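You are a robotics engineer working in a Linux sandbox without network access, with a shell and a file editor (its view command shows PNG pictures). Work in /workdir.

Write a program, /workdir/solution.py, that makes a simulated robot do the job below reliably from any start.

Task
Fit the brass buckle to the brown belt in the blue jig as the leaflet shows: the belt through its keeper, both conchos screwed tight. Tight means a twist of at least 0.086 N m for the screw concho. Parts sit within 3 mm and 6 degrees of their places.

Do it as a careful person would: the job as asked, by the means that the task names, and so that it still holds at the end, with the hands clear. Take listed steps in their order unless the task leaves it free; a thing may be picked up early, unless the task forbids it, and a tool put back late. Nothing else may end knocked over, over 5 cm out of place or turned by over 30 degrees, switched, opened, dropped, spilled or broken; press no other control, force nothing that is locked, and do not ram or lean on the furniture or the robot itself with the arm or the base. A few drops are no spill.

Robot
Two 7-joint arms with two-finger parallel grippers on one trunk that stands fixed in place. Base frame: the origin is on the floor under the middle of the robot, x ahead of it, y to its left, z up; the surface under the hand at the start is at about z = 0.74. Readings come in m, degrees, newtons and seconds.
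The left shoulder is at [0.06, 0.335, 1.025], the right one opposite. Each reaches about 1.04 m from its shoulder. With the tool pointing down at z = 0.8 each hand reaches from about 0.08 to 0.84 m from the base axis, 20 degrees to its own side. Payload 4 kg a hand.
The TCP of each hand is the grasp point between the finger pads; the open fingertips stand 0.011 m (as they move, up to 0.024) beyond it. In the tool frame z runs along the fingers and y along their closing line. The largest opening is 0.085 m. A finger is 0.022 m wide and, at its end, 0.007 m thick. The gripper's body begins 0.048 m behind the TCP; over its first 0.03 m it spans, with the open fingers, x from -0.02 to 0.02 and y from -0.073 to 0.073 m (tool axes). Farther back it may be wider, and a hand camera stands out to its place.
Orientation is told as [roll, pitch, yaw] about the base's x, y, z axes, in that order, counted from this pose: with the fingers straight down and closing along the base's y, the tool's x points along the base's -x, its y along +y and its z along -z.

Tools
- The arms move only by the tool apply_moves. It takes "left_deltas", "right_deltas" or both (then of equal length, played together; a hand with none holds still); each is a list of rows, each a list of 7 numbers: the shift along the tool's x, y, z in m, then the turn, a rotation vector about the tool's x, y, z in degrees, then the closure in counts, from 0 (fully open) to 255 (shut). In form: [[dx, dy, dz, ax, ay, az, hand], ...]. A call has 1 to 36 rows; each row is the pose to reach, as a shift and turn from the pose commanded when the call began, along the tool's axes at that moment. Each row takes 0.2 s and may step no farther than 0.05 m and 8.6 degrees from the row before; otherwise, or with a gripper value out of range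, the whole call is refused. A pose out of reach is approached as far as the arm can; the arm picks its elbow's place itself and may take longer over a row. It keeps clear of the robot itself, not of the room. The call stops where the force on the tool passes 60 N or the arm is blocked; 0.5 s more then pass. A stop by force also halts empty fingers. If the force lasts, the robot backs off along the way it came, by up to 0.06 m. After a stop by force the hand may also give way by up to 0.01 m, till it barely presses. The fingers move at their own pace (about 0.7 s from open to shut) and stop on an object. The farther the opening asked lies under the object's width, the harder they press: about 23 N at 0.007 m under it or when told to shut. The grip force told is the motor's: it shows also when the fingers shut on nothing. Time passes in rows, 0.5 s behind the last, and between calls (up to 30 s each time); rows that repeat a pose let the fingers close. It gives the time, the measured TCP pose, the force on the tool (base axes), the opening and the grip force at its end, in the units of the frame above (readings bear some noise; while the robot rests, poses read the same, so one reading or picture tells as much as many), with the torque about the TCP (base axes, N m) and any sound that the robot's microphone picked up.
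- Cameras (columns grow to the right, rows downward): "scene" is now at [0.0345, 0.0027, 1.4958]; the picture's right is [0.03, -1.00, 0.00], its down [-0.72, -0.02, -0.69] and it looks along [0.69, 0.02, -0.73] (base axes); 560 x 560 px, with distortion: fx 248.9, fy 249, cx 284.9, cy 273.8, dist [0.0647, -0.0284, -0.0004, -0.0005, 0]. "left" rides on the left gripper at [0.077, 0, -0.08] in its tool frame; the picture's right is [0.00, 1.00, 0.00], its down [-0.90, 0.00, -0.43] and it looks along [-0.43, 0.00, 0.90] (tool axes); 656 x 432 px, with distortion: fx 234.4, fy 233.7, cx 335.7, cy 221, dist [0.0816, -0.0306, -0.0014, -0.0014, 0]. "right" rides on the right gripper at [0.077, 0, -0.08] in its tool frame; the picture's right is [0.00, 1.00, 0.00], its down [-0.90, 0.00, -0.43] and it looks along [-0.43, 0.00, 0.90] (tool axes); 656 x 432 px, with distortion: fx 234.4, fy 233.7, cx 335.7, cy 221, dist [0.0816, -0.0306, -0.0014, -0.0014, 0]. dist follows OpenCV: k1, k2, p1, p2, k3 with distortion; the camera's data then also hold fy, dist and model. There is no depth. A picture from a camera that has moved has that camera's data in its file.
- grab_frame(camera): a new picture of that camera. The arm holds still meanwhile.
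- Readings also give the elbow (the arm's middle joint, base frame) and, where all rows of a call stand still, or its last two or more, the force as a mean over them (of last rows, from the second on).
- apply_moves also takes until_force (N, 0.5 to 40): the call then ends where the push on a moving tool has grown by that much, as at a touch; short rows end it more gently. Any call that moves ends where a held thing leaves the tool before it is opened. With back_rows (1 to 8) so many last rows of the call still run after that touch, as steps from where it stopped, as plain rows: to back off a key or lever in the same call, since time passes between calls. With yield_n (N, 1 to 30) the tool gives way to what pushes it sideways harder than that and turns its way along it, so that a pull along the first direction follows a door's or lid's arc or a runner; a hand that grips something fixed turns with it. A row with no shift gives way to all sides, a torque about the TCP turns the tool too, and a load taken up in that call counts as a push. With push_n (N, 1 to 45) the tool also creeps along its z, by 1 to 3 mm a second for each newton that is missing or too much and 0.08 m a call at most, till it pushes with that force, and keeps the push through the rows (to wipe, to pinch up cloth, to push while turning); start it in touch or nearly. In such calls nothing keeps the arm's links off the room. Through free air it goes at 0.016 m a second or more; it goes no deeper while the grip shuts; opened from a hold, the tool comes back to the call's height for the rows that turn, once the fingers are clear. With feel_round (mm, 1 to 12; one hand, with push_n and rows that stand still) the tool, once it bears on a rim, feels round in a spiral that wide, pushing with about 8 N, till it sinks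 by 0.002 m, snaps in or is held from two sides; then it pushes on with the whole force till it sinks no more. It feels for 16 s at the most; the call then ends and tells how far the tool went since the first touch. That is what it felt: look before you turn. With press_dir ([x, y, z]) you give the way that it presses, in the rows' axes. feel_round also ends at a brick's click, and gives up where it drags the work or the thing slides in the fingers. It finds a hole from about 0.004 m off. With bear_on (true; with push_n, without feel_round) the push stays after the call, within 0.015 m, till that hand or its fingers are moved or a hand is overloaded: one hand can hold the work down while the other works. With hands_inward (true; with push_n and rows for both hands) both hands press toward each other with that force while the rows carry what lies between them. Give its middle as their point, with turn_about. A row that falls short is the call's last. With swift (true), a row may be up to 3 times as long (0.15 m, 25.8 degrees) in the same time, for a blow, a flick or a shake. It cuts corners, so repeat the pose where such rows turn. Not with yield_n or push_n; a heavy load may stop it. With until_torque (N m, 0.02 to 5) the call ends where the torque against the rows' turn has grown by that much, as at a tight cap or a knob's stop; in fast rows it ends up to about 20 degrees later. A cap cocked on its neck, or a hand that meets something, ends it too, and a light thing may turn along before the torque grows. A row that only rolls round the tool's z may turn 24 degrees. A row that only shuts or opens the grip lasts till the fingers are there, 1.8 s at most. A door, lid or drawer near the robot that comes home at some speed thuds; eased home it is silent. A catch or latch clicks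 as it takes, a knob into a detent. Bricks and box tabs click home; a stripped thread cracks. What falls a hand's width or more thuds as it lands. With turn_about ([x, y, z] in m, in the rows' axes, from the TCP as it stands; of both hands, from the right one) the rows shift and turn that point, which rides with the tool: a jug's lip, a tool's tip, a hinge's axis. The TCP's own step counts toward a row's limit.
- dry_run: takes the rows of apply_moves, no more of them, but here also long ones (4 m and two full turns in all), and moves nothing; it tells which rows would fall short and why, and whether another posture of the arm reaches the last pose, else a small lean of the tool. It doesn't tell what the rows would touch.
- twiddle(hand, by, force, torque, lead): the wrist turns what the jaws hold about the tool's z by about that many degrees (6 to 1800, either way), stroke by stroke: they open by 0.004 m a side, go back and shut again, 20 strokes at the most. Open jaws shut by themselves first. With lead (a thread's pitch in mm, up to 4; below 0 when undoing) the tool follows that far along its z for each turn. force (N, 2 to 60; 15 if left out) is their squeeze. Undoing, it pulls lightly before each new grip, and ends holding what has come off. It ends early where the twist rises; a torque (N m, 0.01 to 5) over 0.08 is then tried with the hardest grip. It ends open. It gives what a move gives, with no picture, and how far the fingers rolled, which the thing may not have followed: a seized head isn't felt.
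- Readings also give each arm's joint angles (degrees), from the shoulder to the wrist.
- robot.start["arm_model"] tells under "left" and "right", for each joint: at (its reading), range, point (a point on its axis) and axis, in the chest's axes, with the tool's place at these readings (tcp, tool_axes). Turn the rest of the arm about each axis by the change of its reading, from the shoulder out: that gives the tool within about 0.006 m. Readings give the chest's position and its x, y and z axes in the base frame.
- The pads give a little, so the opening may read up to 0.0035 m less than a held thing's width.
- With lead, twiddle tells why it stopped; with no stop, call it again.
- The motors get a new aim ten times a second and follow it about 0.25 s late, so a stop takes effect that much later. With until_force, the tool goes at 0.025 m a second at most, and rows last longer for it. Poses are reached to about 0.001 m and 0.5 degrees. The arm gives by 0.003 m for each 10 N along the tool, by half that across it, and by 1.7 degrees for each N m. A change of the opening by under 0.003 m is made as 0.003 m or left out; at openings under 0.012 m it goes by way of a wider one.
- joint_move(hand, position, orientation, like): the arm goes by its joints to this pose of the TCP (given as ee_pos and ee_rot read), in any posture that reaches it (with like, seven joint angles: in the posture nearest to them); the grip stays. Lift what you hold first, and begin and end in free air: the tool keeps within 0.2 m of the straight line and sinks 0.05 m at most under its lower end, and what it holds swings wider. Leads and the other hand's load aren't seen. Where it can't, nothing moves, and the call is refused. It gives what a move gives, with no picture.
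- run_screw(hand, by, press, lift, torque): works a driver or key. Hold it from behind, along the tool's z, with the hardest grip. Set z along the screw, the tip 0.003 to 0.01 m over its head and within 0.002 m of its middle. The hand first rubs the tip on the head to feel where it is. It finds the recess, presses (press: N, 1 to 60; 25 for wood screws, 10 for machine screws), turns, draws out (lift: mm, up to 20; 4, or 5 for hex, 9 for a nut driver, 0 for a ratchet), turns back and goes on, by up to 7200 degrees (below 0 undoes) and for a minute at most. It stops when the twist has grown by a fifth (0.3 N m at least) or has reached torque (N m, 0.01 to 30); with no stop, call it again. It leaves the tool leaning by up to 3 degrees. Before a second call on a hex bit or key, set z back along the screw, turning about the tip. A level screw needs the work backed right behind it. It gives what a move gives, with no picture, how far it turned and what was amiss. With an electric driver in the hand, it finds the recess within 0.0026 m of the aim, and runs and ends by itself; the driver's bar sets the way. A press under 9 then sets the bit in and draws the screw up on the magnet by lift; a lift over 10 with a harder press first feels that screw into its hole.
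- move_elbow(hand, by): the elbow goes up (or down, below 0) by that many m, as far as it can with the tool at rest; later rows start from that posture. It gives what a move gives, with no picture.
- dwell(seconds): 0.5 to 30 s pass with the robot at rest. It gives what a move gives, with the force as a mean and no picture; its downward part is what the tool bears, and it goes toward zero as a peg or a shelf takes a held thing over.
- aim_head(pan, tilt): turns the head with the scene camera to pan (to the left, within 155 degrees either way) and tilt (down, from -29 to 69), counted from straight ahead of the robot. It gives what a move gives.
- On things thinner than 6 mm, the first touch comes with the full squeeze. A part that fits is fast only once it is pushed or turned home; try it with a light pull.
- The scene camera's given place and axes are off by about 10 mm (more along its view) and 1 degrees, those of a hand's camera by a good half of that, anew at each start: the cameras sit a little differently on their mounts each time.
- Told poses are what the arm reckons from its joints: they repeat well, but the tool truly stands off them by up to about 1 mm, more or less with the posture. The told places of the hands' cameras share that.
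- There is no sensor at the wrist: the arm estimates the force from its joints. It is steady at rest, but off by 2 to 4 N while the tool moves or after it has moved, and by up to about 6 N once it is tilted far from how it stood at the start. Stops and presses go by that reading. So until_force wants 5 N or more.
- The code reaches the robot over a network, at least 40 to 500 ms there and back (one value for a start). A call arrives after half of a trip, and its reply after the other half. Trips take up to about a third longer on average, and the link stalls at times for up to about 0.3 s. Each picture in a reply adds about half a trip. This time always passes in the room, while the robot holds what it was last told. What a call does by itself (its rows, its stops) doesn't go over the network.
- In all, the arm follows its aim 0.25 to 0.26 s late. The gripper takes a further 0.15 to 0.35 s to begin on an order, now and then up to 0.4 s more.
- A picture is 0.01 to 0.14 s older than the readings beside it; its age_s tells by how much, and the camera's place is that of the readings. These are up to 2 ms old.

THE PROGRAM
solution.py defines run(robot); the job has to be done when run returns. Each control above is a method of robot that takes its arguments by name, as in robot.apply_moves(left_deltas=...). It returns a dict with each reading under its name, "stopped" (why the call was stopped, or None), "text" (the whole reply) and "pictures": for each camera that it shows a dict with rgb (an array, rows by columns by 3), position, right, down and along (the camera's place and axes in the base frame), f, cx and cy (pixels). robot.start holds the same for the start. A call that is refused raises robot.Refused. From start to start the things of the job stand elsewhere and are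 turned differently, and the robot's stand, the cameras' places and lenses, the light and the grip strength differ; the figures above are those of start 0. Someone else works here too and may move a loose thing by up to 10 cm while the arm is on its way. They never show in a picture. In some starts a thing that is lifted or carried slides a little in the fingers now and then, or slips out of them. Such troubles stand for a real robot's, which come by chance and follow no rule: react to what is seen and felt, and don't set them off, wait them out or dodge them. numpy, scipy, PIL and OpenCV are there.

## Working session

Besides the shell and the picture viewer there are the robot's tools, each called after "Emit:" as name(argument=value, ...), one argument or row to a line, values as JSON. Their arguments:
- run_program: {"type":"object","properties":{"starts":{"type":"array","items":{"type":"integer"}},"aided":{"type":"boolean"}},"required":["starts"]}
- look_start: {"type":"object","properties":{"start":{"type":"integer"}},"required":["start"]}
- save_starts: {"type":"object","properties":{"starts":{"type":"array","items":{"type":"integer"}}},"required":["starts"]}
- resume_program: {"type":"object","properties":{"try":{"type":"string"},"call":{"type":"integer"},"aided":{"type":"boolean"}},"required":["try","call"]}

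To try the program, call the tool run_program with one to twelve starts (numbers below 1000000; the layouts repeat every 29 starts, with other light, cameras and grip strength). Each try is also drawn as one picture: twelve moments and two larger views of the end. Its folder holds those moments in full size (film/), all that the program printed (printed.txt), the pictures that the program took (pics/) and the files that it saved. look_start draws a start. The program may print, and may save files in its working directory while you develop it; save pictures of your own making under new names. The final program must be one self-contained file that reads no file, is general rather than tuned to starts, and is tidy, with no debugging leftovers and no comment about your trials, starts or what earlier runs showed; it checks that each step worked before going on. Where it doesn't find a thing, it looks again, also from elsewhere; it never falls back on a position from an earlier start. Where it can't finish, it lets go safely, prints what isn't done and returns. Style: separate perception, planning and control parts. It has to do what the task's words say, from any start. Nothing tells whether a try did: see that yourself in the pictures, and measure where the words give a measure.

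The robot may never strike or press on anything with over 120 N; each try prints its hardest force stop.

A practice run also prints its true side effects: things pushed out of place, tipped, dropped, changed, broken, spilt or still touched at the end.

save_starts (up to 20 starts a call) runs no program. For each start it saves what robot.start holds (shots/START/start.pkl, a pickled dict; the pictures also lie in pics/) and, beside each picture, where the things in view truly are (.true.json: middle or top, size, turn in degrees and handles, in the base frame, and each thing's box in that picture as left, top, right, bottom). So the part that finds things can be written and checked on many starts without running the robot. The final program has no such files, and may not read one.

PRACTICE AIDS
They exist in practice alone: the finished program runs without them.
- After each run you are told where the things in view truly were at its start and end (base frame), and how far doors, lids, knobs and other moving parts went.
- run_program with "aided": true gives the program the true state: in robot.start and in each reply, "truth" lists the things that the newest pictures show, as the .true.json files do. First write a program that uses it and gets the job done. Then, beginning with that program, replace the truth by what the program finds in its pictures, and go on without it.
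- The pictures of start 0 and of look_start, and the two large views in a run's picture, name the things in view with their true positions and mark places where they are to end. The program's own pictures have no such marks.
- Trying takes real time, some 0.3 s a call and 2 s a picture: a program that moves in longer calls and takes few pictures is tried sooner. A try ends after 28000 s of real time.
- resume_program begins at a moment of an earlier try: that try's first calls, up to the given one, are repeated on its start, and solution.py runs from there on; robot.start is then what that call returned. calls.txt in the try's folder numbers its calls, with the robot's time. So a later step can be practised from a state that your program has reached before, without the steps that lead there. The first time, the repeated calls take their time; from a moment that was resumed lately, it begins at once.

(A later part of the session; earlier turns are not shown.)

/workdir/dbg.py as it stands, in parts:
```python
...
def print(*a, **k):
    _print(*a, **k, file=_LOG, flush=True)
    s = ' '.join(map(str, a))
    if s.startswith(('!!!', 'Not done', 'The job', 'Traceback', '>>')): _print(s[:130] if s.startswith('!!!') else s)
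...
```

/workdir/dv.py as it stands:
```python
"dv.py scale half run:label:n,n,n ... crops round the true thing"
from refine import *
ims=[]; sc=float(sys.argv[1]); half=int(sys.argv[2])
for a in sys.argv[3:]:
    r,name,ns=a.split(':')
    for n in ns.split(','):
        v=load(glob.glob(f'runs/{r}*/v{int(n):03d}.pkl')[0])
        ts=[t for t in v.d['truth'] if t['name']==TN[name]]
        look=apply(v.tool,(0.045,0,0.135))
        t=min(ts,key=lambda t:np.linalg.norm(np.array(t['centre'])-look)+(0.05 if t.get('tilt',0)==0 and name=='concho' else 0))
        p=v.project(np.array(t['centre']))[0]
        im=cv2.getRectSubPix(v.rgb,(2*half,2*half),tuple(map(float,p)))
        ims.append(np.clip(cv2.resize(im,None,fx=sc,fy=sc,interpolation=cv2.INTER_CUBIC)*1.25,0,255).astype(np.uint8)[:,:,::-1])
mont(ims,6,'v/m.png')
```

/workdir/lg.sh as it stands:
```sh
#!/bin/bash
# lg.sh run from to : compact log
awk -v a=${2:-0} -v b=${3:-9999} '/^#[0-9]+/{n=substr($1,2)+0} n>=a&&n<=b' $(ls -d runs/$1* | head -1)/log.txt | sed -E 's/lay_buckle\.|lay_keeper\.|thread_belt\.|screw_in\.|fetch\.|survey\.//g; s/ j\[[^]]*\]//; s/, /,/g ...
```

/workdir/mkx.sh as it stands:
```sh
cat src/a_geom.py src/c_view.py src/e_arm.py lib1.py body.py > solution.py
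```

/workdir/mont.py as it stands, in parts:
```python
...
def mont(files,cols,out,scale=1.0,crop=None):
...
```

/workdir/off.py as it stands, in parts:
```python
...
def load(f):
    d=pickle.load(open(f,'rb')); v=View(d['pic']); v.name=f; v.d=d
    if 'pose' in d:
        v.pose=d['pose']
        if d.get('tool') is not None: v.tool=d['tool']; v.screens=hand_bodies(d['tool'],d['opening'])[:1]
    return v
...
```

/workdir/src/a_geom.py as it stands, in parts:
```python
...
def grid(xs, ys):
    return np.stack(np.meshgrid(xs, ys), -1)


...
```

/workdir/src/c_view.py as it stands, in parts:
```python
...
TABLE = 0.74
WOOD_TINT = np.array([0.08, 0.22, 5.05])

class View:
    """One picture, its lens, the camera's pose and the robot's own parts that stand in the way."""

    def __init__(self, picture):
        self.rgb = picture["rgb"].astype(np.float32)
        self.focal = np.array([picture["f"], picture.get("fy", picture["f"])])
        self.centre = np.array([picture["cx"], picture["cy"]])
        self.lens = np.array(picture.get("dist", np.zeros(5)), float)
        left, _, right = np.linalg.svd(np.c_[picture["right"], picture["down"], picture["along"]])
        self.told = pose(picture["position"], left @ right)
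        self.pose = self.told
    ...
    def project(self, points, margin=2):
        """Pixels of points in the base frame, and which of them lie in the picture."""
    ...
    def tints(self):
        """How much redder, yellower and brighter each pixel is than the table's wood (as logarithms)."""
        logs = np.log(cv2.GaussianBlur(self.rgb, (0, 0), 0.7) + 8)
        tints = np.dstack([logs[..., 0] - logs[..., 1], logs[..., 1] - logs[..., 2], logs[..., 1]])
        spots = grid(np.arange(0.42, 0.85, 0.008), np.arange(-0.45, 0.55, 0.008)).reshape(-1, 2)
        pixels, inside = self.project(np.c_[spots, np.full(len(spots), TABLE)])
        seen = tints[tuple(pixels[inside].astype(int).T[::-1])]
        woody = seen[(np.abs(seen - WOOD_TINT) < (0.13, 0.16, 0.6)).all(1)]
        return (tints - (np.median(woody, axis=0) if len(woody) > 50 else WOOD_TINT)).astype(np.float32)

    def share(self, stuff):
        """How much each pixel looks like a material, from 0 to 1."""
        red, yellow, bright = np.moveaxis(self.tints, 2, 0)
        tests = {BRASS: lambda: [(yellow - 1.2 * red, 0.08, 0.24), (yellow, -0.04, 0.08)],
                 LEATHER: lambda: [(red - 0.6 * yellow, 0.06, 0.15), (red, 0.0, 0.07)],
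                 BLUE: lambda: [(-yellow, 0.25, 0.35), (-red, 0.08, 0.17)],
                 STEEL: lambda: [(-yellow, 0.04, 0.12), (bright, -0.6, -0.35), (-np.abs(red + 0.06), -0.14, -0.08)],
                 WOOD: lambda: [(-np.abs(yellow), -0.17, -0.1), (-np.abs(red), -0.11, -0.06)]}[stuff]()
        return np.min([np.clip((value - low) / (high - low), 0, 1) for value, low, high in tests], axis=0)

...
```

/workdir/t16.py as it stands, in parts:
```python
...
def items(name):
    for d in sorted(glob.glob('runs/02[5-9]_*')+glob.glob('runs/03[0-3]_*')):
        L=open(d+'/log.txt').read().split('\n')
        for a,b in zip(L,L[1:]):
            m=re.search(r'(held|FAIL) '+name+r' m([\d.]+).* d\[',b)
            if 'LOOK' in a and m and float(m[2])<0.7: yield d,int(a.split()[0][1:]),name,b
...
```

View /workdir/v/m.png

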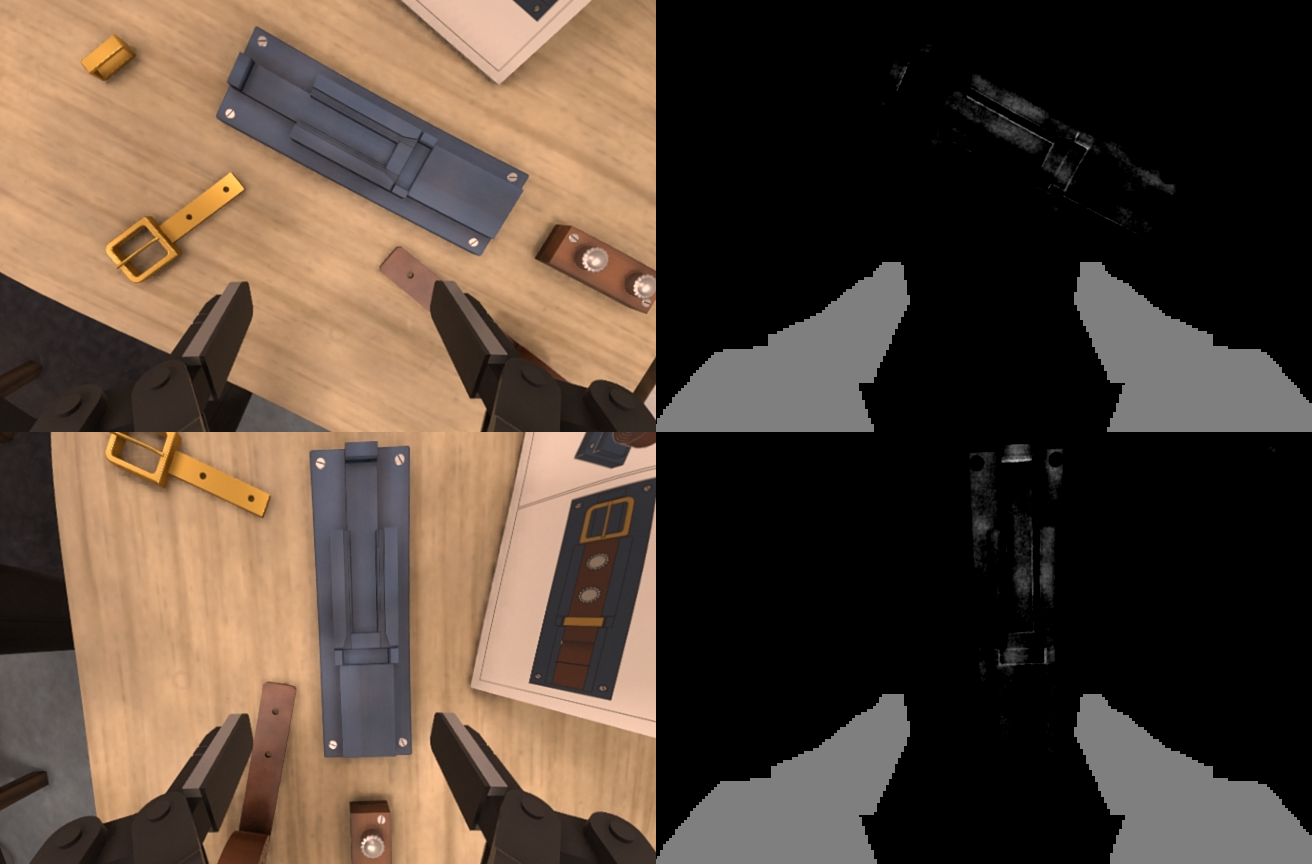

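Emit:
save_starts(
  starts=[58,59,60,61,62,63,64,65,66,67,68,69,70,71,72,73,74,75,76,77],
)

```text
shots/58: start.pkl, pics/000_scene.true.json, pics/000_right.true.json, pics/000_left.true.json
shots/59: start.pkl, pics/000_scene.true.json, pics/000_right.true.json, pics/000_left.true.json
shots/60: start.pkl, pics/000_scene.true.json, pics/000_right.true.json, pics/000_left.true.json
shots/61: start.pkl, pics/000_scene.true.json, pics/000_right.true.json, pics/000_left.true.json
shots/62: start.pkl, pics/000_scene.true.json, pics/000_right.true.json, pics/000_left.true.json
shots/63: start.pkl, pics/000_scene.true.json, pics/000_right.true.json, pics/000_left.true.json
shots/64: start.pkl, pics/000_scene.true.json, pics/000_right.true.json, pics/000_left.true.json
shots/65: start.pkl, pics/000_scene.true.json, pics/000_right.true.json, pics/000_left.true.json
shots/66: start.pkl, pics/000_scene.true.json, pics/000_right.true.json, pics/000_left.true.json
shots/67: start.pkl, pics/000_scene.true.json, pics/000_right.true.json, pics/000_left.true.json
shots/68: start.pkl, pics/000_scene.true.json, pics/000_right.true.json, pics/000_left.true.json
shots/69: start.pkl, pics/000_scene.true.json, pics/000_right.true.json, pics/000_left.true.json
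shots/70: start.pkl, pics/000_scene.true.json, pics/000_right.true.json, pics/000_left.true.json
shots/71: start.pkl, pics/000_scene.true.json, pics/000_right.true.json, pics/000_left.true.json
shots/72: start.pkl, pics/000_scene.true.json, pics/000_right.true.json, pics/000_left.true.json
shots/73: start.pkl, pics/000_scene.true.json, pics/000_right.true.json, pics/000_left.true.json
shots/74: start.pkl, pics/000_scene.true.json, pics/000_right.true.json, pics/000_left.true.json
shots/75: start.pkl, pics/000_scene.true.json, pics/000_right.true.json, pics/000_left.true.json
shots/76: start.pkl, pics/000_scene.true.json, pics/000_right.true.json, pics/000_left.true.json
shots/77: start.pkl, pics/000_scene.true.json, pics/000_right.true.json, pics/000_left.true.json
```

Emit:
save_starts(
  starts=[87,88,89,90,91,92,93,94,95,96,97,98,99,100,101,102,103,104,105,106],
)

```text
shots/87: start.pkl, pics/000_scene.true.json, pics/000_right.true.json, pics/000_left.true.json
shots/88: start.pkl, pics/000_scene.true.json, pics/000_right.true.json, pics/000_left.true.json
shots/89: start.pkl, pics/000_scene.true.json, pics/000_right.true.json, pics/000_left.true.json
shots/90: start.pkl, pics/000_scene.true.json, pics/000_right.true.json, pics/000_left.true.json
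shots/91: start.pkl, pics/000_scene.true.json, pics/000_right.true.json, pics/000_left.true.json
shots/92: start.pkl, pics/000_scene.true.json, pics/000_right.true.json, pics/000_left.true.json
shots/93: start.pkl, pics/000_scene.true.json, pics/000_right.true.json, pics/000_left.true.json
shots/94: start.pkl, pics/000_scene.true.json, pics/000_right.true.json, pics/000_left.true.json
shots/95: start.pkl, pics/000_scene.true.json, pics/000_right.true.json, pics/000_left.true.json
shots/96: start.pkl, pics/000_scene.true.json, pics/000_right.true.json, pics/000_left.true.json
shots/97: start.pkl, pics/000_scene.true.json, pics/000_right.true.json, pics/000_left.true.json
shots/98: start.pkl, pics/000_scene.true.json, pics/000_right.true.json, pics/000_left.true.json
shots/99: start.pkl, pics/000_scene.true.json, pics/000_right.true.json, pics/000_left.true.json
shots/100: start.pkl, pics/000_scene.true.json, pics/000_right.true.json, pics/000_left.true.json
shots/101: start.pkl, pics/000_scene.true.json, pics/000_right.true.json, pics/000_left.true.json
shots/102: start.pkl, pics/000_scene.true.json, pics/000_right.true.json, pics/000_left.true.json
shots/103: start.pkl, pics/000_scene.true.json, pics/000_right.true.json, pics/000_left.true.json
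shots/104: start.pkl, pics/000_scene.true.json, pics/000_right.true.json, pics/000_left.true.json
shots/105: start.pkl, pics/000_scene.true.json, pics/000_right.true.json, pics/000_left.true.json
shots/106: start.pkl, pics/000_scene.true.json, pics/000_right.true.json, pics/000_left.true.json
```

Emit:
save_starts(
  starts=[116,117,118,119,120,121,122,123,124,125,126,127,128,129,130,131,132,133,134,135],
)

```text
shots/116: start.pkl, pics/000_scene.true.json, pics/000_right.true.json, pics/000_left.true.json
shots/117: start.pkl, pics/000_scene.true.json, pics/000_right.true.json, pics/000_left.true.json
shots/118: start.pkl, pics/000_scene.true.json, pics/000_right.true.json, pics/000_left.true.json
shots/119: start.pkl, pics/000_scene.true.json, pics/000_right.true.json, pics/000_left.true.json
shots/120: start.pkl, pics/000_scene.true.json, pics/000_right.true.json, pics/000_left.true.json
shots/121: start.pkl, pics/000_scene.true.json, pics/000_right.true.json, pics/000_left.true.json
shots/122: start.pkl, pics/000_scene.true.json, pics/000_right.true.json, pics/000_left.true.json
shots/123: start.pkl, pics/000_scene.true.json, pics/000_right.true.json, pics/000_left.true.json
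shots/124: start.pkl, pics/000_scene.true.json, pics/000_right.true.json, pics/000_left.true.json
shots/125: start.pkl, pics/000_scene.true.json, pics/000_right.true.json, pics/000_left.true.json
shots/126: start.pkl, pics/000_scene.true.json, pics/000_right.true.json, pics/000_left.true.json
shots/127: start.pkl, pics/000_scene.true.json, pics/000_right.true.json, pics/000_left.true.json
shots/128: start.pkl, pics/000_scene.true.json, pics/000_right.true.json, pics/000_left.true.json
shots/129: start.pkl, pics/000_scene.true.json, pics/000_right.true.json, pics/000_left.true.json
shots/130: start.pkl, pics/000_scene.true.json, pics/000_right.true.json, pics/000_left.true.json
shots/131: start.pkl, pics/000_scene.true.json, pics/000_right.true.json, pics/000_left.true.json
shots/132: start.pkl, pics/000_scene.true.json, pics/000_right.true.json, pics/000_left.true.json
shots/133: start.pkl, pics/000_scene.true.json, pics/000_right.true.json, pics/000_left.true.json
shots/134: start.pkl, pics/000_scene.true.json, pics/000_right.true.json, pics/000_left.true.json
shots/135: start.pkl, pics/000_scene.true.json, pics/000_right.true.json, pics/000_left.true.json
```

Emit:
save_starts(
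  starts=[145,146,147,148,149,150,151,152,153,154,155,156,157,158,159,160,161,162,163,164],
)

```text
shots/145: start.pkl, pics/000_scene.true.json, pics/000_right.true.json, pics/000_left.true.json
shots/146: start.pkl, pics/000_scene.true.json, pics/000_right.true.json, pics/000_left.true.json
shots/147: start.pkl, pics/000_scene.true.json, pics/000_right.true.json, pics/000_left.true.json
shots/148: start.pkl, pics/000_scene.true.json, pics/000_right.true.json, pics/000_left.true.json
shots/149: start.pkl, pics/000_scene.true.json, pics/000_right.true.json, pics/000_left.true.json
shots/150: start.pkl, pics/000_scene.true.json, pics/000_right.true.json, pics/000_left.true.json
shots/151: start.pkl, pics/000_scene.true.json, pics/000_right.true.json, pics/000_left.true.json
shots/152: start.pkl, pics/000_scene.true.json, pics/000_right.true.json, pics/000_left.true.json
shots/153: start.pkl, pics/000_scene.true.json, pics/000_right.true.json, pics/000_left.true.json
shots/154: start.pkl, pics/000_scene.true.json, pics/000_right.true.json, pics/000_left.true.json
shots/155: start.pkl, pics/000_scene.true.json, pics/000_right.true.json, pics/000_left.true.json
shots/156: start.pkl, pics/000_scene.true.json, pics/000_right.true.json, pics/000_left.true.json
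shots/157: start.pkl, pics/000_scene.true.json, pics/000_right.true.json, pics/000_left.true.json
shots/158: start.pkl, pics/000_scene.true.json, pics/000_right.true.json, pics/000_left.true.json
shots/159: start.pkl, pics/000_scene.true.json, pics/000_right.true.json, pics/000_left.true.json
shots/160: start.pkl, pics/000_scene.true.json, pics/000_right.true.json, pics/000_left.true.json
shots/161: start.pkl, pics/000_scene.true.json, pics/000_right.true.json, pics/000_left.true.json
shots/162: start.pkl, pics/000_scene.true.json, pics/000_right.true.json, pics/000_left.true.json
shots/163: start.pkl, pics/000_scene.true.json, pics/000_right.true.json, pics/000_left.true.json
shots/164: start.pkl, pics/000_scene.true.json, pics/000_right.true.json, pics/000_left.true.json
```

```bash
cd /workdir && export OMP_NUM_THREADS=1 && cat > t17.py <<'E'
from refine import *
def samples(v):
    logs = np.log(cv2.GaussianBlur(v.rgb, (0, 0), 0.7) + 8)
    tints = np.dstack([logs[..., 0] - logs[..., 1], logs[..., 1] - logs[..., 2], logs[..., 1]])
    spots = grid(np.arange(0.42, 0.85, 0.008), np.arange(-0.45, 0.55, 0.008)).reshape(-1, 2)
    pixels, inside = v.project(np.c_[spots, np.full(len(spots), TABLE)])
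    return tints[tuple(pixels[inside].astype(int).T[::-1])]
def mode(seen):
    seen=seen[(np.abs(seen-WOOD_TINT)<(0.35,0.4,0.6)).all(1)]
    if len(seen)<50: return WOOD_TINT,0
    some=seen[::len(seen)//300+1]
    alike=(np.abs(some[:,None]-seen)<(0.05,0.06,0.3)).all(2)
    w=seen[alike[alike.sum(1).argmax()]]
    return np.median(w,axis=0),len(w)/len(seen)
if __name__=='__main__':
    R=[]
    for d in sorted(glob.glob('shots/*'),key=lambda d:int(d[6:])):
        S=pickle.load(open(d+'/start.pkl','rb'))
        for c in ('scene','left','right'):
            v=View(S['pictures'][c]); m,sh=mode(samples(v)); R.append((int(d[6:]),c,*m,sh))
    X=np.array([r[2:] for r in R]); print(len(X)); print(np.percentile(X,[0,1,5,50,95,99,100],axis=0).round(2))
    for j in range(3):
        o=np.argsort(X[:,j])
        for i in [*o[:4],*o[-4:]]: print(j,R[i][:2],X[i].round(2))
E
python3 t17.py
```

```text
300
[[-0.    0.1   4.78  0.58]
 [ 0.02  0.13  4.83  0.63]
 [ 0.04  0.15  4.91  0.68]
 [ 0.08  0.21  5.1   0.81]
 [ 0.14  0.28  5.27  0.93]
 [ 0.15  0.3   5.33  0.94]
 [ 0.17  0.31  5.35  0.95]]
0 (102, 'scene') [-0.    0.16  5.24  0.72]
0 (75, 'left') [0.   0.12 5.33 0.84]
0 (2, 'scene') [0.02 0.14 5.13 0.91]
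0 (3, 'left') [0.02 0.18 5.22 0.88]
0 (132, 'left') [0.15 0.29 5.1  0.9 ]
0 (132, 'scene') [0.15 0.29 5.09 0.73]
0 (149, 'scene') [0.17 0.29 5.05 0.84]
0 (132, 'right') [0.17 0.31 4.94 0.78]
1 (5, 'scene') [0.05 0.1  5.16 0.75]
1 (75, 'left') [0.   0.12 5.33 0.84]
1 (5, 'right') [0.03 0.13 5.1  0.77]
1 (162, 'left') [0.06 0.13 5.13 0.81]
1 (63, 'scene') [0.14 0.3  5.16 0.74]
1 (106, 'right') [0.12 0.3  5.1  0.74]
1 (132, 'right') [0.17 0.31 4.94 0.78]
1 (156, 'right') [0.14 0.31 5.19 0.84]
2 (103, 'scene') [0.07 0.24 4.78 0.78]
2 (101, 'scene') [0.05 0.17 4.81 0.88]
2 (157, 'scene') [0.09 0.27 4.83 0.79]
2 (98, 'right') [0.05 0.21 4.83 0.89]
2 (160, 'scene') [0.12 0.25 5.33 0.72]
2 (152, 'right') [0.04 0.17 5.34 0.72]
2 (128, 'left') [0.11 0.26 5.34 0.81]
2 (161, 'scene') [0.11 0.22 5.35 0.71]
```

```bash
cd /workdir && export OMP_NUM_THREADS=1 && cat > t18.py <<'E'
from t17 import *
from multiprocessing import Pool
def one(d):
    out={}
    for f in sorted(glob.glob(d+'/v*.pkl'))[:150]:
        v=load(f); cam='scene' if v.d['tool'] is None else ('L' if abs(v.focal[0]-0)<0 else f'{v.focal[0]:.1f}')
        m,sh=mode(samples(v)); out.setdefault(cam,[]).append((*m,sh,int(f.split('/v')[-1][:-4])))
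    s=d[5:]
    for cam,X in out.items():
        X=np.array(X); med=np.median(X[:,:3],0); dev=np.abs(X[:,:3]-med); bad=X[(dev>(0.04,0.05,0.35)).any(1)]
        s+=f' | {med.round(2)} dev{dev.max(0).round(2)} sh{X[:,3].min():.2f}'+(f' BAD{bad[:,4].astype(int)}' if len(bad) else '')
    return s
with Pool(2) as p: print('\n'.join(p.map(one,sorted(glob.glob('runs/03[2-4]_*')))))
E
time python3 t18.py
```

```text
032_start29 | [0.05 0.18 5.22] dev[0. 0. 0.] sh0.84 | [0.02 0.17 5.08] dev[0.02 0.01 0.16] sh0.71
032_start30 | [0.06 0.2  5.15] dev[0. 0. 0.] sh0.66 | [0.09 0.25 5.09] dev[0.08 0.06 0.14] sh0.59 BAD[ 10  12  14  16  18  85  87  90  95  97  99 102 105 108 113 116 162 168 170 172 177 179 203]
032_start31 | [0.05 0.25 5.04] dev[0. 0. 0.] sh0.91 | [0.1  0.24 5.06] dev[0.01 0.01 0.16] sh0.80
032_start32 | [0.09 0.19 5.07] dev[0. 0. 0.] sh0.85 | [0.07 0.17 4.91] dev[0.02 0.01 0.18] sh0.75
032_start33 | [0.12 0.22 5.07] dev[0. 0. 0.] sh0.80 | [0.1  0.21 5.06] dev[0.01 0.01 0.14] sh0.71
032_start34 | [0.1  0.19 5.01] dev[0. 0. 0.] sh0.78 | [0.11 0.21 4.99] dev[0.01 0.01 0.14] sh0.66
033_start35 | [0.06 0.19 5.04] dev[0. 0. 0.] sh0.72 | [0.09 0.2  4.97] dev[0.02 0.02 0.15] sh0.59
033_start36 | [0.08 0.19 5.31] dev[0. 0. 0.] sh0.75 | [0.13 0.22 5.27] dev[0.02 0.01 0.13] sh0.61
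033_start37 | [0.05 0.22 5.04] dev[0. 0. 0.] sh0.69 | [0.09 0.25 5.1 ] dev[0.06 0.05 0.2 ] sh0.60 BAD[  8  10  12  14  16  77  79  82  87  89  91  93  96  99 102 107 110 153 159 161 174]
033_start38 | [0.1  0.27 5.09] dev[0. 0. 0.] sh0.77 | [0.1  0.24 5.09] dev[0.03 0.04 0.16] sh0.62
033_start39 | [0.14 0.29 5.18] dev[0. 0. 0.] sh0.86 | [0.09 0.28 5.13] dev[0.01 0.04 0.15] sh0.71
033_start40 | [0.03 0.19 5.19] dev[0. 0. 0.] sh0.87 | [0.01 0.19 5.13] dev[0.03 0.02 0.12] sh0.77
034_start41 | [0.09 0.22 5.14] dev[0. 0. 0.] sh0.76 | [0.11 0.21 5.05] dev[0.06 0.05 0.16] sh0.50 BAD[   7    9   11   13   15   84   86   89   94   96   98 1000 1002 1004 1006 1008  101 1010 1012  104  107 1074  112  115 1160 1162 1164 1166 1168 1170 1172 1174 1176  118]
034_start42 | [0.15 0.26 4.96] dev[0. 0. 0.] sh0.73 | [0.13 0.26 4.96] dev[0.07 0.04 0.14] sh0.61 BAD[  6   8  10  12  14  83  85  88  93  95  97 100 103 106 111 114 156 162 164 169]
034_start43 | [0.09 0.18 5.25] dev[0.   0.   0.02] sh0.76 | [0.25 0.28 5.12] dev[0.   0.01 0.14] sh0.66
034_start44 | [0.09 0.2  4.99] dev[0. 0. 0.] sh0.78 | [0.08 0.19 5.07] dev[0.03 0.03 0.2 ] sh0.54
034_start45 | [0.06 0.2  5.09] dev[0. 0. 0.] sh0.77 | [0.04 0.19 5.07] dev[0.03 0.02 0.12] sh0.63
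034_start46 | [0.09 0.24 5.05] dev[0. 0. 0.] sh0.78 | [0.06 0.21 5.08] dev[0.06 0.01 0.11] sh0.70 BAD[19 21 23 25 27 29 32 37 39 41 44 48 51 54 60 62 66 68 73]
034_start47 | [0.08 0.21 5.19] dev[0.   0.   0.01] sh0.83 | [0.06 0.18 5.12] dev[0.03 0.01 0.14] sh0.57
034_start48 | [0.07 0.19 5.12] dev[0. 0. 0.] sh0.80 | [0.06 0.19 4.94] dev[0.04 0.01 0.15] sh0.71
real	0m22.952s
user	0m41.403s
sys	0m1.289s
```

Emit:
save_starts(
  starts=[43,41,47],
)

```text
shots/43: start.pkl, pics/000_scene.true.json, pics/000_right.true.json, pics/000_left.true.json
shots/41: start.pkl, pics/000_scene.true.json, pics/000_right.true.json, pics/000_left.true.json
shots/47: start.pkl, pics/000_scene.true.json, pics/000_right.true.json, pics/000_left.true.json
```

```bash
cd /workdir && export OMP_NUM_THREADS=1 && cat > t19.py <<'E'
from t17 import *
ims=[]
for s in (43,):
    S=pickle.load(open(f'shots/{s}/start.pkl','rb'))
    for c in ('scene','left','right'):
        v=View(S['pictures'][c]); print(s,c,*mode(samples(v)), S['pictures'][c].keys()); ims.append(cv2.resize(v.rgb.astype(np.uint8)[:,:,::-1],(492,324)))
mont(ims,3,'v/m.png')
E
python3 t19.py
```

```text
43 scene [0.09339714 0.17631006 5.2683334 ] 0.7812937062937063 dict_keys(['position', 'right', 'down', 'along', 'f', 'cx', 'cy', 'fy', 'dist', 'model', 'age_s', 'rgb'])
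43 left [0.08531117 0.1743834  5.1503906 ] 0.8338334583645911 dict_keys(['position', 'right', 'down', 'along', 'f', 'cx', 'cy', 'fy', 'dist', 'model', 'age_s', 'rgb'])
43 right [0.2503612  0.28725648 5.074331  ] 0.8511697361871577 dict_keys(['position', 'right', 'down', 'along', 'f', 'cx', 'cy', 'fy', 'dist', 'model', 'age_s', 'rgb'])
```

View /workdir/v/m.png

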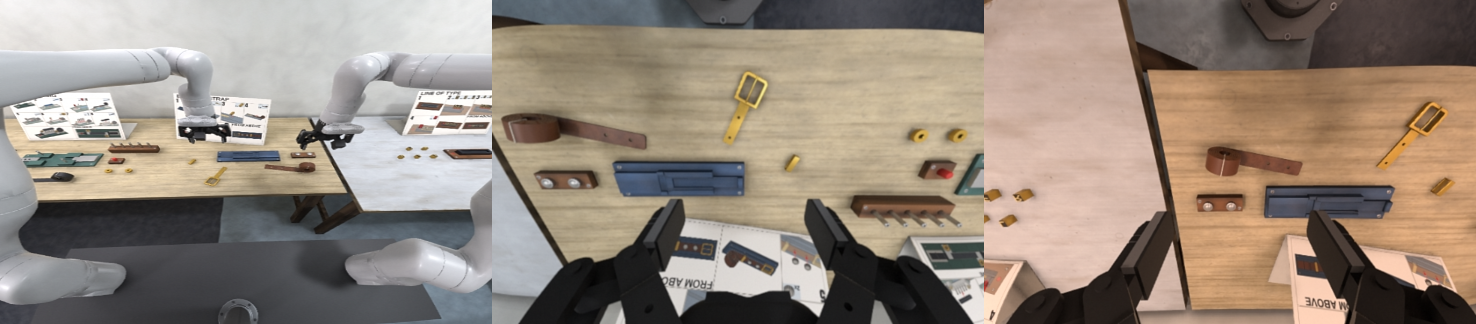

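```bash
cd /workdir && export OMP_NUM_THREADS=1 && python3 - <<'E'
p='src/c_view.py'; s=open(p).read()
a=s.index("        seen = tints[tuple("); b=s.index("    def share(self")
s=s[:a]+"""        return (tints - wood_tint(tints[tuple(pixels[inside].astype(int).T[::-1])])).astype(np.float32)

"""+s[b:]
s=s.replace('''

class View:''','''

def wood_tint(seen):
    """The tint of the table's wood, with the camera's colour cast: the commonest of those seen on the table."""
    seen = seen[(np.abs(seen - WOOD_TINT) < (0.35, 0.4, 0.7)).all(1)]
    if len(seen) < 50:
        return WOOD_TINT
    alike = (np.abs(seen[::len(seen) // 200 + 1, None] - seen) < (0.05, 0.06, 0.3)).all(2)
    return np.median(seen[alike[alike.sum(1).argmax()]], axis=0)


class View:''',1)
open(p,'w').write(s)
E
W=190 ./lg.sh 034_start41 137 162; grep -E "LOOK" runs/034_start47/log.txt | awk '{print $1,$4}' | tr '\n' ' ' | cut -c1800-4200; sed -n 140,429p src/f_plan.py
```

```text
     tumbled concho [648.4,-70.8,751.6] h-151.5 t173.2 | true [0.648,-0.072] z0.74 h-143.0 t180
=== STEP after call 137: move_on first concho
     plan first concho STAGE[l f178 p-27 r0 w22/40 c0.8 d0 [648.6,-70.7,751.0] h178.5 t180.0][l f-120 p63 r0 w22/40 c2.2 d0 [541.0,71.7,750.7] h31.1 t90.0] 9s
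#138 326s r move_on.pick.use.park.travel [399.1,-559.7,1000.6] [-0.1,-0.1,144.9] F[2.0,-1.1,-0.1] o60.3/0
#140 334s l move_on.pick.travel [619.2,-20.3,880.1] [0.1,-24.8,16.2] F[-0.7,0.4,-0.1] o40.3/0
#141 337s l move_on.pick.travel [638.7,-70.0,797.7] [-0.2,-26.9,-1.6] F[-0.3,0.1,-0.2] o40.3/0
     fit  concho m0.78 c0.59 [648.8,-71.3,751.0] h178.5 t179.9 moved 0.6/0.1 | true [0.648,-0.072] z0.74 h-143.0 t180
     again [648.2,-71.8,751.0] h178.5 t180.0 | true [0.648,-0.072] z0.74 h-143.0 t180
#143 338s l move_on.pick.move [638.7,-71.0,797.3] [-0.2,-26.9,-1.6] F[-0.3,0.4,0.1] o40.3/0
#144 341s l move_on.pick.feel [637.7,-71.1,765.5] [0.2,-27.2,-1.7] F[-0.1,0.4,-0.3] o40.3/0
     short -1.5
#146 344s l move_on.lay_down.carry.move [637.8,-71.4,784.1] [0.2,-27.3,-1.7] F[-0.9,0.0,-1.4] o21.8/34
#147 350s l move_on.lay_down.carry.travel [548.1,84.5,791.0] [0.2,62.8,60.2] F[1.1,0.7,-1.8] o21.8/34
#148 358s l move_on.lay_down.touch_down.feel [548.9,84.6,761.2] [-0.2,63.0,60.0] F[1.0,0.9,0.2] o21.8/34 stopped in row 35 (left hand): force
     short 0.0
#150 360s l move_on.lay_down.rise.move [548.7,84.5,785.9] [0.4,62.6,60.5] F[0.8,0.9,-1.5] o30.3/0
=== STEP after call 150: hunt first concho
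#152 368s l hunt.sight.view_of.travel [462.6,112.1,866.8] [-0.1,20.1,151.6] F[-1.0,0.6,-1.3] o60.3/0
     leads [(0.0,[538.0,70.0]),(0.16,[440.0,110.0]),(0.25,[675.0,183.0])]
#154 370s l hunt.sight.views_round.view_of.travel [468.6,107.3,872.2] [-0.1,20.0,151.6] F[-0.2,0.8,-0.9] o60.3/0
#156 372s l hunt.sight.views_round.view_of.travel [392.7,-10.9,869.1] [0.0,20.0,151.2] F[0.1,0.6,-0.8] o60.3/0
#158 375s l hunt.sight.views_round.view_of.travel [407.2,140.9,866.0] [0.0,20.0,151.2] F[-0.9,0.2,-1.6] o60.3/0
#160 377s l hunt.sight.views_round.view_of.travel [527.7,235.2,868.5] [0.1,19.9,151.8] F[-0.8,0.5,-0.3] o60.3/0
     tumbled concho None
#162 386s l hunt.sight.views_round.view_of.travel [372.4,150.2,872.8] [0.1,20.1,150.1] F[-0.2,1.2,-0.6] o60.3/0
t.sight.views_round.view_of #219 hunt.sight.views_round.view_of #221 hunt.sight.views_round.view_of #223 hunt.sight.views_round.view_of #226 move_on.pick #237 hunt.sight.view_of #239 hunt.sight.views_round.view_of #241 hunt.sight.views_round.view_of #243 hunt.sight.views_round.view_of #245 hunt.sight.views_round.view_of #248 hunt.sight.views_round.view_of #250 hunt.sight.views_round.view_of #252 hunt.sight.views_round.view_of #254 hunt.sight.views_round.view_of #259 hunt.spots_for #261 hunt.sight.view_of #263 hunt.sight.views_round.view_of #265 hunt.sight.views_round.view_of #267 hunt.sight.views_round.view_of #269 hunt.sight.views_round.view_of #271 hunt.sight.view_of #276 hunt.sight.view_of #278 hunt.sight.views_round.view_of #280 hunt.sight.views_round.view_of #282 hunt.sight.views_round.view_of #284 hunt.sight.views_round.view_of #286 hunt.sight.view_of #288 hunt.sight.views_round.view_of #290 hunt.sight.views_round.view_of #292 hunt.sight.views_round.view_of #294 hunt.sight.views_round.view_of #296 hunt.sight.views_round.view_of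 #298 hunt.sight.views_round.view_of #300 hunt.sight.views_round.view_of #302 hunt.sight.views_round.view_of #304 hunt.sight.view_of #309 hunt.sight.views_round.view_of #311 hunt.sight.views_round.view_of #313 hunt.sight.views_round.view_of #315 hunt.sight.views_round.view_of #317 hunt.sight.view_of #320 hunt.sight.view_of #322 hunt.sight.views_round.view_of #324 hunt.sight.views_round.view_of #326 hunt.sight.views_round.view_of #328 hunt.sight.views_round.view_of #330 hunt.sight.view_of #332 hunt.sight.views_round.view_of #334 hunt.sight.views_round.view_of #336 hunt.sight.views_round.view_of #338 hunt.sight.views_round.view_of #340 hunt.sight.views_round.view_of #342 hunt.sight.views_round.view_of #344 hunt.sight.views_round.view_of #346 hunt.sight.views_round.view_of #348 hunt.sight.view_of #351 hunt.sight.view_of #353 hunt.sight.views_round.view_of #355 hunt.sight.views_round.view_of #357 hunt.sight.views_round.view_of #359 hunt.sight.views_round.view_of #361 hunt.sight.views_round.view_of #363 hunt.sight.views_round.view_of #365 hunt.sight.views_round.view_of #367 hunt.sight.views_round.view_of #369 hunt.sight.views_round.view_of #371 hunt.sight.views_round.view_of #373 hunt.sight.views_round.view_of #375 hunt.sight.views_round.view_of #378 review.view_of #382 move_on.pick #388 move_on.set_concho.line_up #390 move_on.set_conc
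def route(side, start, roll, goal, opening, load, surroundings, low):
    """Poses up, across and down to a goal; over everything or, as suits a load that may fall, as low as is clear."""
    now = swivel(side, start)
    about = swivel(side, goal) - (now if abs(now) < 120 else roll + wrap(now - roll))
    stride = 0.022 if load else 0.04
    for height, bow in [*(product((40 * MM, 75 * MM), (0, 0.06, 0.1)) if low else ()), (CLEAR_HEIGHT, 0)]:
        first, last = (within_reach(side, raised(end, height, opening, load)) for end in (start, goal))
        across = [first, *line(first, last, stride, 6.0, about)]
        across = [shift(-bow * np.sin(np.pi * share)) @ tool
                  for share, tool in zip(np.linspace(0, 1, len(across)), across)]
        across = [within_reach(side, raised(unpitched(side, tool), height, opening, load)) for tool in across]
        hands = (hand_bodies(tool, opening, load) for tool in across)
        if not low or all(surroundings.room(hand) > 10 * MM and surroundings.gap(hand) > 8 * MM for hand in hands):
            break
    corners = [first, *across, last]
    level = [tool for leg in zip(corners, corners[1:]) for tool in line(*leg, 1.15 * stride, 7.5)]
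    return line(start, first, 0.02) + level + line(last, goal, 0.015)


# ============================================================== planning: the parts and how they can be held

@dataclass(eq=False)
class Grip:
    """The tool's pose in a part's frame, the width between the pads there, and how awkward that hold is."""
    tool: np.ndarray
    width: float
    cost: float


def grips(centre, floor, width, facing, pitches, cost=0.0):
    """Holds round a point of a part's x axis, the pads' lowest corners at a floor (all mm); the first is best."""
    holds = []
    for pitch in pitches:
        lean = np.sin(np.radians(pitch))
        tips = shift(centre * MM, 0, (floor + 11 * abs(lean)) * MM) @ turn("z", facing) @ shift(14 * lean * MM)
        tool = tips @ pointing(0, pitch) @ shift(z=-tip_length(width * MM))
        holds.append(Grip(tool, width * MM, cost + abs(pitch - pitches[0]) / 20))
    return holds


def grips_round(centre, frame, width, depths, cost=0.0):
    """Holds from all round the y axis of a frame, the fingertips at depths beyond a centre (all mm)."""
    return [Grip(pose(np.array(centre) * MM) @ frame @ pointing(facing, pitch)
                 @ shift(z=depth * MM - tip_length(width * MM)), width * MM, cost + 0.3 * rank)
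            for rank, depth in enumerate(depths) for facing in (0, 180) for pitch in range(-180, 180, 9)]


def attitudes(step, period, rolls, pitches):
    return [turn("z", yaw) @ turn("y", pitch) @ turn("x", roll)
            for yaw, pitch, roll in product(range(0, period, step), pitches, rolls)]


@dataclass(eq=False)
class Part:
    """A loose part."""
    name: str
    shape: Shape
    period: int         # the turn on the table after which it looks the same,
    twins: list         # and all the moves in its own frame after which it does
    rests: list         # the attitudes in which it lies on the table, the most welcome first,
    tumbles: list       # and those from which the search for any other begins
    grips: list         # the holds for putting it into the jig,
    shifts: list        # and those that serve only to lay it down anew
    track: list         # its way into its place, in the jig's frame
    play: tuple         # how far (mm) it may be seen off that place

    def is_home(self, local):
        corners, home = self.shape.prisms[0].corners, self.track[-1]
        if self.shape is CONCHO:
            return tilt(local) < 12 and (np.abs(local[:3, 3] - home[:3, 3]) < np.array(self.play) * MM).all()
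        return any((np.abs(apply(local @ twin, corners) - apply(home, corners)) < np.array(self.play) * MM).all()
                   for twin in self.twins)

    def lying(self, rest, spot, angle):
        """The part on the table in an attitude, with its middle over a spot."""
        body = Body(self.shape, turn("z", angle) @ rest)
        return Body(self.shape, shift(*spot[:2] - body.middle[:2], -headroom([body])) @ body.pose)

    def at_rest(self, seen):
        """A pose that is close to one in which the part lies on the bare table, made exact; else None."""
        seen = Body(self.shape, seen)
        for rest, twin in product(self.rests, self.twins):
            body = self.lying(rest, seen.middle, heading(seen.pose @ twin @ inverse(rest)))
            if np.linalg.norm(body.corners - apply(seen.pose @ twin, self.shape.corners), axis=1).max() < 4.5 * MM:
                return body.pose
        return None


def belt_at(tip, height, slope=0.0):
    """The belt in the jig's frame with its tip at a place and height (mm) and its coil raised by a slope."""
    return shift(tip * MM, 0, height * MM) @ turn("y", -slope) @ inverse(pose(BELT_TIP))


THREAD = 0.8 * MM           # a concho's way in for each turn
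BED = 24 * MM               # the height in the jig at which the belt slides
SEAT = 28 * MM              # the belt's top in the jig, on which a concho's head comes to bear
RUN = 3 * MM                # a concho's way from where its thread catches to its seat

UPRIGHT = np.eye(4)
PITCHES = (12, 20, 28, 36, 44, 0, -12)
CONCHO_PITCHES = (10, 14, 18, 22, 26, 30)
THE_BUCKLE = Part(
    "buckle", BUCKLE, 360, [UPRIGHT], [UPRIGHT], attitudes(15, 360, (0, 30, -30), (0, 20, -20)),
    grips(-36, 1, 46, 0, PITCHES) + grips(-36, 1, 46, 180, PITCHES, 0.6),
    grips_round((-43, 0, 4), UPRIGHT, 46, (2.5, 0), 0.5) + grips_round((0, 0, 2), UPRIGHT, 20, (4, 1), 1.0),
    [shift(-51.4 * MM, 0, 20 * MM)], (1.5, 1.7, 2.5))
THE_KEEPER = Part(
    "keeper", KEEPER, 180, [UPRIGHT] + [Body(KEEPER, UPRIGHT).turned(turn(axis, 180)).pose for axis in "zxy"],
    [UPRIGHT, turn("y", 90)], attitudes(20, 180, (0, 25, -25, 55, -55), range(0, 180, 30)),
    grips(0, 7.6, 38.6, 0, PITCHES) + grips(0, 6.5, 12, 90, PITCHES[:4], 1.8),
    [grip for frame, width, cost in ((UPRIGHT, 38.6, 0), (turn("z", 90), 12, 0.5), (turn("x", 90), 14.2, 0.5))
     for grip in grips_round((0, 0, 7.1), frame, width, (4, 0), cost)],
    [shift(38.4 * MM, 0, 21 * MM)], (2.4, 2.5, 2.5))
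THE_BELT = Part(
    "belt", BELT, 360, [UPRIGHT], [UPRIGHT, turn("x", 90), turn("x", -90)],
    attitudes(12, 360, (0, 40, -40, 90, -90), (0, 20, -20)), grips(68, 17.7, 32, 180, (40, 33, 47)),
    grips_round((67, 0, 34), UPRIGHT, 32, (12,)) + [
        grip for angle in (0, 45, 90) for grip in grips_round(
            (67, 0, 34), turn("y", angle) @ turn("z", 90), 64.5, (9, 0), 0.5 + angle / 90)],
    [belt_at(56, 26.3, 4), belt_at(23, 25.6, 2), belt_at(-1, 25.3, 0.6), belt_at(-58, 24.6), belt_at(-70, 24)],
    (2.5, 3.5, 2.8))
CONCHOS = tuple(Part(
    name, CONCHO, 360, [turn("z", spin) for spin in range(0, 360, 30)],
    [turn("y", lean) for lean in (37, 0, 90, 180)], attitudes(30, 360, (0,), (0, 37, 65, 90, 120, 150, 180)),
    grips(0, 1, 22, 0, CONCHO_PITCHES),
    grips_round((0, 0, 3.75), UPRIGHT, 22, (4.5, 1.5)) + grips_round((0, 0, 3.75), turn("x", 45), 21, (3,), 2.0),
    [shift(x * MM, 0, SEAT + RUN)], (3, 3.5, 4)) for name, x in (("first concho", -42), ("second concho", 2)))
PARTS = (THE_BUCKLE, THE_KEEPER, THE_BELT, *CONCHOS)


# ============================================================== planning: transfers

SPARES = (18 * MM, 12 * MM, 7 * MM)         # by how much the open fingers may stand wider than what they take
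LEAST_GAP = 0.3 * MM
RETRY = 0.3                                 # what a hold costs more for each time that it has been tried


@dataclass(eq=False)
class Hold:
    """An arm that holds a part by a grip along a way of poses; drop is how far over them the table keeps it."""
    part: Part
    side: str
    grip: Grip
    way: list
    surroundings: Surroundings
    drop: float = 0.0

    @property
    def kind(self):
        return self.side, self.grip

    @cached_property
    def tools(self):
        return [shift(z=self.drop) @ where @ self.grip.tool for where in self.way]

    @cached_property
    def cost(self):
        tool = self.tools[-1]
        straining = max(strain(self.side, other) for other in [*self.tools, shift(z=20 * MM) @ self.tools[0]])
        if straining == np.inf:
            return straining
        cramped = self.surroundings.room(hand_bodies(tool, self.grip.width + SPARES[0])) < 10 * MM
        leaning = (180 - tilt(tool)) / 120 + max(135 - tilt(tool), 0) / 20 + 3 * abs(tool[2, 1])
        camera_low = 6 * max(-tool[2, 0] - 0.4, 0)
        return straining + 1.5 * cramped + leaning + camera_low + self.drop / (2 * MM)

    @cached_property
    def opening(self):
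        """The widest opening at which the fingers get there and shut without touching anything, or None."""
        def clear(tool, opening):
            return self.surroundings.gap(hand_bodies(tool, opening)) > LEAST_GAP

        width, ways = self.grip.width, [self.tools[-1], backed_off(self.tools[-1], 12 * MM)]
        fingers = hand_bodies(self.grip.tool, width + SPARES[-1])[0]
        if gap(fingers, Body(self.part.shape, UPRIGHT)) < 0 or not all(clear(tool, width) for tool in self.tools):
            return None
        return next((min(width + spare, FULL_OPENING) for spare in SPARES
                     if all(clear(tool, width + spare) for tool in ways)), None)


def holds_along(part, way, choices, surroundings, drop=0.0, sides=SIDES):
    """The holds that an arm can reach, among some grips, for a part along a way of poses."""
    holds, tools = [], np.array([grip.tool for grip in choices])
    for twin in part.twins:
        turned = way[-1] @ twin @ tools
        camera, closing, fingers = turned[:, 2, :3].T
        for index in np.flatnonzero((camera > -0.6) & (np.abs(closing) < 0.65) & (fingers < -0.35)):
            grip = choices[index]
            needed = max(LEAST_GAP - headroom(hand_bodies(turned[index], grip.width)), 0.0)
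            if needed <= drop:
                poses = [where @ twin for where in way]
                holds += [Hold(part, side, grip, poses, surroundings, needed) for side in sides]
    return [hold for hold in holds if hold.cost < np.inf]


def free_stops(part, jig, surroundings):
    """Poses at which a part can be laid on the table in easy reach, in all attitudes and directions, with a cost."""
    spots = grid(np.arange(0.45, 0.72, 0.03), np.arange(-0.2, 0.45, 0.03)).reshape(-1, 2)
    spots = sorted(spots, key=lambda spot: np.linalg.norm(spot - (0.55, jig[1, 3] / 2 + 0.05)))
    for (rank, rest), angle in product(enumerate(part.rests), range(0, part.period, 30)):
        for spot in spots:
            body = part.lying(rest, spot, angle)
            if surroundings.leave_free(body):
                yield body.pose, 0.7 * rank
                break


def laying_costs(part, places, jig, surroundings):
    """For each hold in which a part can be laid on the table: the cost of all its way from there into the jig."""
    stops = [(holds_along(part, [stop], part.grips + part.shifts, surroundings, 4.5 * MM), cost)
             for stop, cost in free_stops(part, jig, surroundings)]
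    costs = {}
    for _ in range(3):
        onward = {}
        for hold, cost in [*costs.items(), *places.items()]:
            onward[hold.kind] = min(onward.get(hold.kind, np.inf), cost)
        for holds, cost in stops:
            beyond = min((hold.cost + hold.grip.cost + onward.get(hold.kind, np.inf)
                          for hold in holds if not hold.drop), default=np.inf)
            costs.update({hold: 4 + cost + hold.cost + beyond for hold in holds})
    return costs


def best_pair(picks, puts):
    """The cheapest two holds of one kind, from two sets with their costs, that touch nothing; or None."""
    kinds = {}
    for put, cost in puts.items():
        kinds.setdefault(put.kind, []).append((put, cost))
    pairs = [(cost + onward, pick, put) for pick, cost in picks.items() for put, onward in kinds.get(pick.kind, ())]
    return next(((pick, put) for cost, pick, put in sorted(pairs, key=score_of)
                 if cost < np.inf and pick.opening and put.opening), None)


@dataclass
class Transfer:
    """A hold in which a part is taken and the same where it is put: into the jig if final, else on the table."""
    pick: Hold
    put: Hold
    final: bool


def plan_transfer(part, start, direct, jig, surroundings, tries):
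    """The first move on a part's best way into the jig, by stops on the table unless direct will do; or None."""
    def picks(choices):
        return {hold: hold.cost + hold.grip.cost + RETRY * tries[hold.kind]
                for hold in holds_along(part, [start], choices, surroundings)}

    track = [jig @ where for where in part.track]
    places = {hold: hold.cost for hold in holds_along(part, track, part.grips, surroundings)}
    pair = best_pair(picks(part.grips), places) if direct else None
    if pair:
        return Transfer(*pair, True)
    places = {hold: cost for hold, cost in places.items() if hold.opening}
    pair = best_pair(picks(part.grips + part.shifts), laying_costs(part, places, jig, surroundings))
    return Transfer(*pair, False) if pair else None


def plan_laying(part, side, grip, jig, surroundings):
    """The hold in which an arm lays a part that it has by some grip on the table most easily, or None."""
    puts = [(hold.cost + cost, hold) for stop, cost in free_stops(part, jig, surroundings)
            for hold in holds_along(part, [stop], [grip], surroundings, 6 * MM, [side])]
    return next((hold for _, hold in sorted(puts, key=score_of) if hold.opening), None)


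@dataclass
class Screwing:
    """Which arm turns a concho by which grip, and round which direction and how far the hand swings."""
    side: str
    grip: Grip
    facing: float
    stroke: float

    def swung(self, angle):
        """The tool, seen from the concho, when it has followed the thread by an angle from the stroke's middle."""
        return shift(z=-THREAD * angle / 360) @ turn("z", self.facing - angle) @ self.grip.tool


STROKES = (120, 110, 100, 90, 80, 70)


def plan_screwing(part, hole, side_at_work, surroundings, tries):
    """The easiest way to turn a concho in a hole; None if there is none."""
    plans = []
    for side, (grip, stroke), aside in product(SIDES, zip(part.grips, STROKES), (0, 15, -15, 35, -35)):
        facing = bearing(side, hole) + aside
        way = [pose(hole) @ turn("z", facing + share * stroke) for share in (-0.5, 0.5, 0)]
        hold = Hold(part, side, grip, way, surroundings)
        cost = hold.cost + grip.cost + abs(aside) / 100 + 0.5 * (side != side_at_work) + RETRY * tries[part, side, grip]
        plans.append((cost, hold, Screwing(side, grip, facing, stroke)))
    return next((plan for cost, hold, plan in sorted(plans, key=score_of) if cost < np.inf and hold.opening), None)
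```

```bash
cd /workdir && export OMP_NUM_THREADS=1 && python3 dv.py 4 30 034_start41:concho:153,155,157,159,161 034_start47:concho:193,195,197,199,216,218,220,222,239,241,243,245 && python3 - <<'E'
import pickle
for r,ns in (('034_start41',(153,155,161)),('034_start47',(191,193,199,214,216,222,237,239,245))):
    for n in ns:
        try: d=pickle.load(open(f'runs/{r}/v{n:03d}.pkl','rb'))
        except Exception as e: print(n,'-'); continue
        print(r,n,[{k:t[k] for k in t if k not in('name','box')} for t in d['truth'] if t['name']=='screw concho' and t.get('tilt',0)>5])
E
```

```text
Traceback (most recent call last):
  File "/workdir/dv.py", line 7, in <module>
    v=load(glob.glob(f'runs/{r}*/v{int(n):03d}.pkl')[0])
           ~~~~~~~~~~~~~~~~~~~~~~~~~~~~~~~~~~~~~~~~~^^^
IndexError: list index out of range
```

View /workdir/v/m.png

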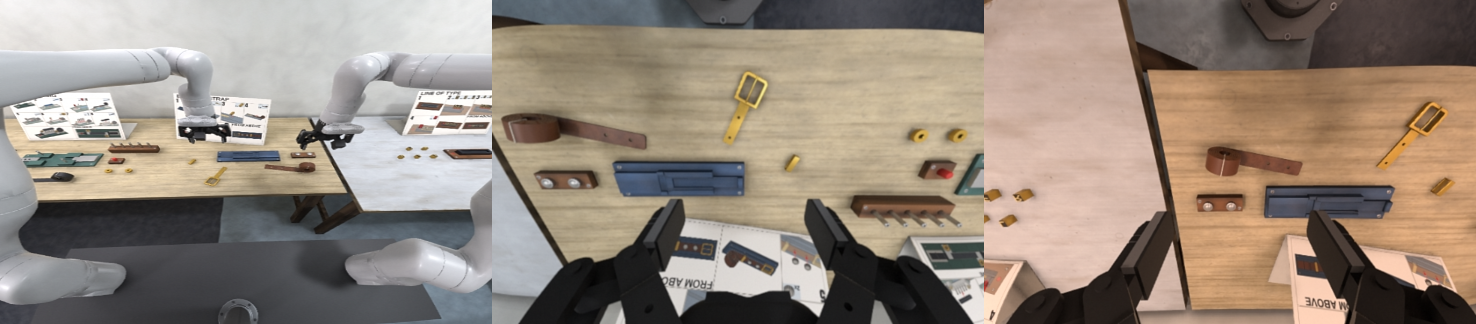

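```bash
cd /workdir && export OMP_NUM_THREADS=1 && ls runs/034_start47/ | grep -E "^v(19|2[0-4])[0-9].pkl" | tr '\n' ' '; python3 - <<'E'
import pickle,glob
for r,ns in (('034_start41',range(150,162)),('034_start47',range(189,246))):
    last=None
    for n in ns:
        try: d=pickle.load(open(f'runs/{r}/v{n:03d}.pkl','rb'))
        except Exception as e: continue
        s=[{k:t[k] for k in t if k not in('name','box')} for t in d['truth'] if t['name']=='screw concho' and t.get('tilt',0)>5]
        if s!=last: print(r,n,s)
        last=s
E
```

```text
v192.pkl v194.pkl v196.pkl v198.pkl v200.pkl v203.pkl v215.pkl v217.pkl v219.pkl v221.pkl v223.pkl v226.pkl v237.pkl v239.pkl v241.pkl v243.pkl v245.pkl v248.pkl 034_start41 153 [{'centre': [0.54, 0.07, 0.751], 'size': [0.022, 0.022, 0.018], 'yaw': -29.0, 'tilt': 90, 'foot_top_z': [0.736, 0.766]}]
034_start47 192 [{'centre': [0.534, 0.009, 0.751], 'size': [0.022, 0.022, 0.018], 'yaw': -150.0, 'tilt': 90, 'foot_top_z': [0.738, 0.764]}]
034_start47 215 [{'centre': [0.541, 0.015, 0.751], 'size': [0.022, 0.022, 0.018], 'yaw': 178.0, 'tilt': 90, 'foot_top_z': [0.736, 0.766]}]
034_start47 237 [{'centre': [0.563, 0.034, 0.751], 'size': [0.022, 0.022, 0.018], 'yaw': 50.0, 'tilt': 90, 'foot_top_z': [0.736, 0.766]}]
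```

```bash
cd /workdir && export OMP_NUM_THREADS=1 && python3 dv.py 4 28 034_start41:concho:153,155,157,159,161 034_start47:concho:192,194,196,198,200,215,217,219,221,223,237,239,241,243,245,203,226 034_start41:concho:131,133
```

```text
(no output)
```

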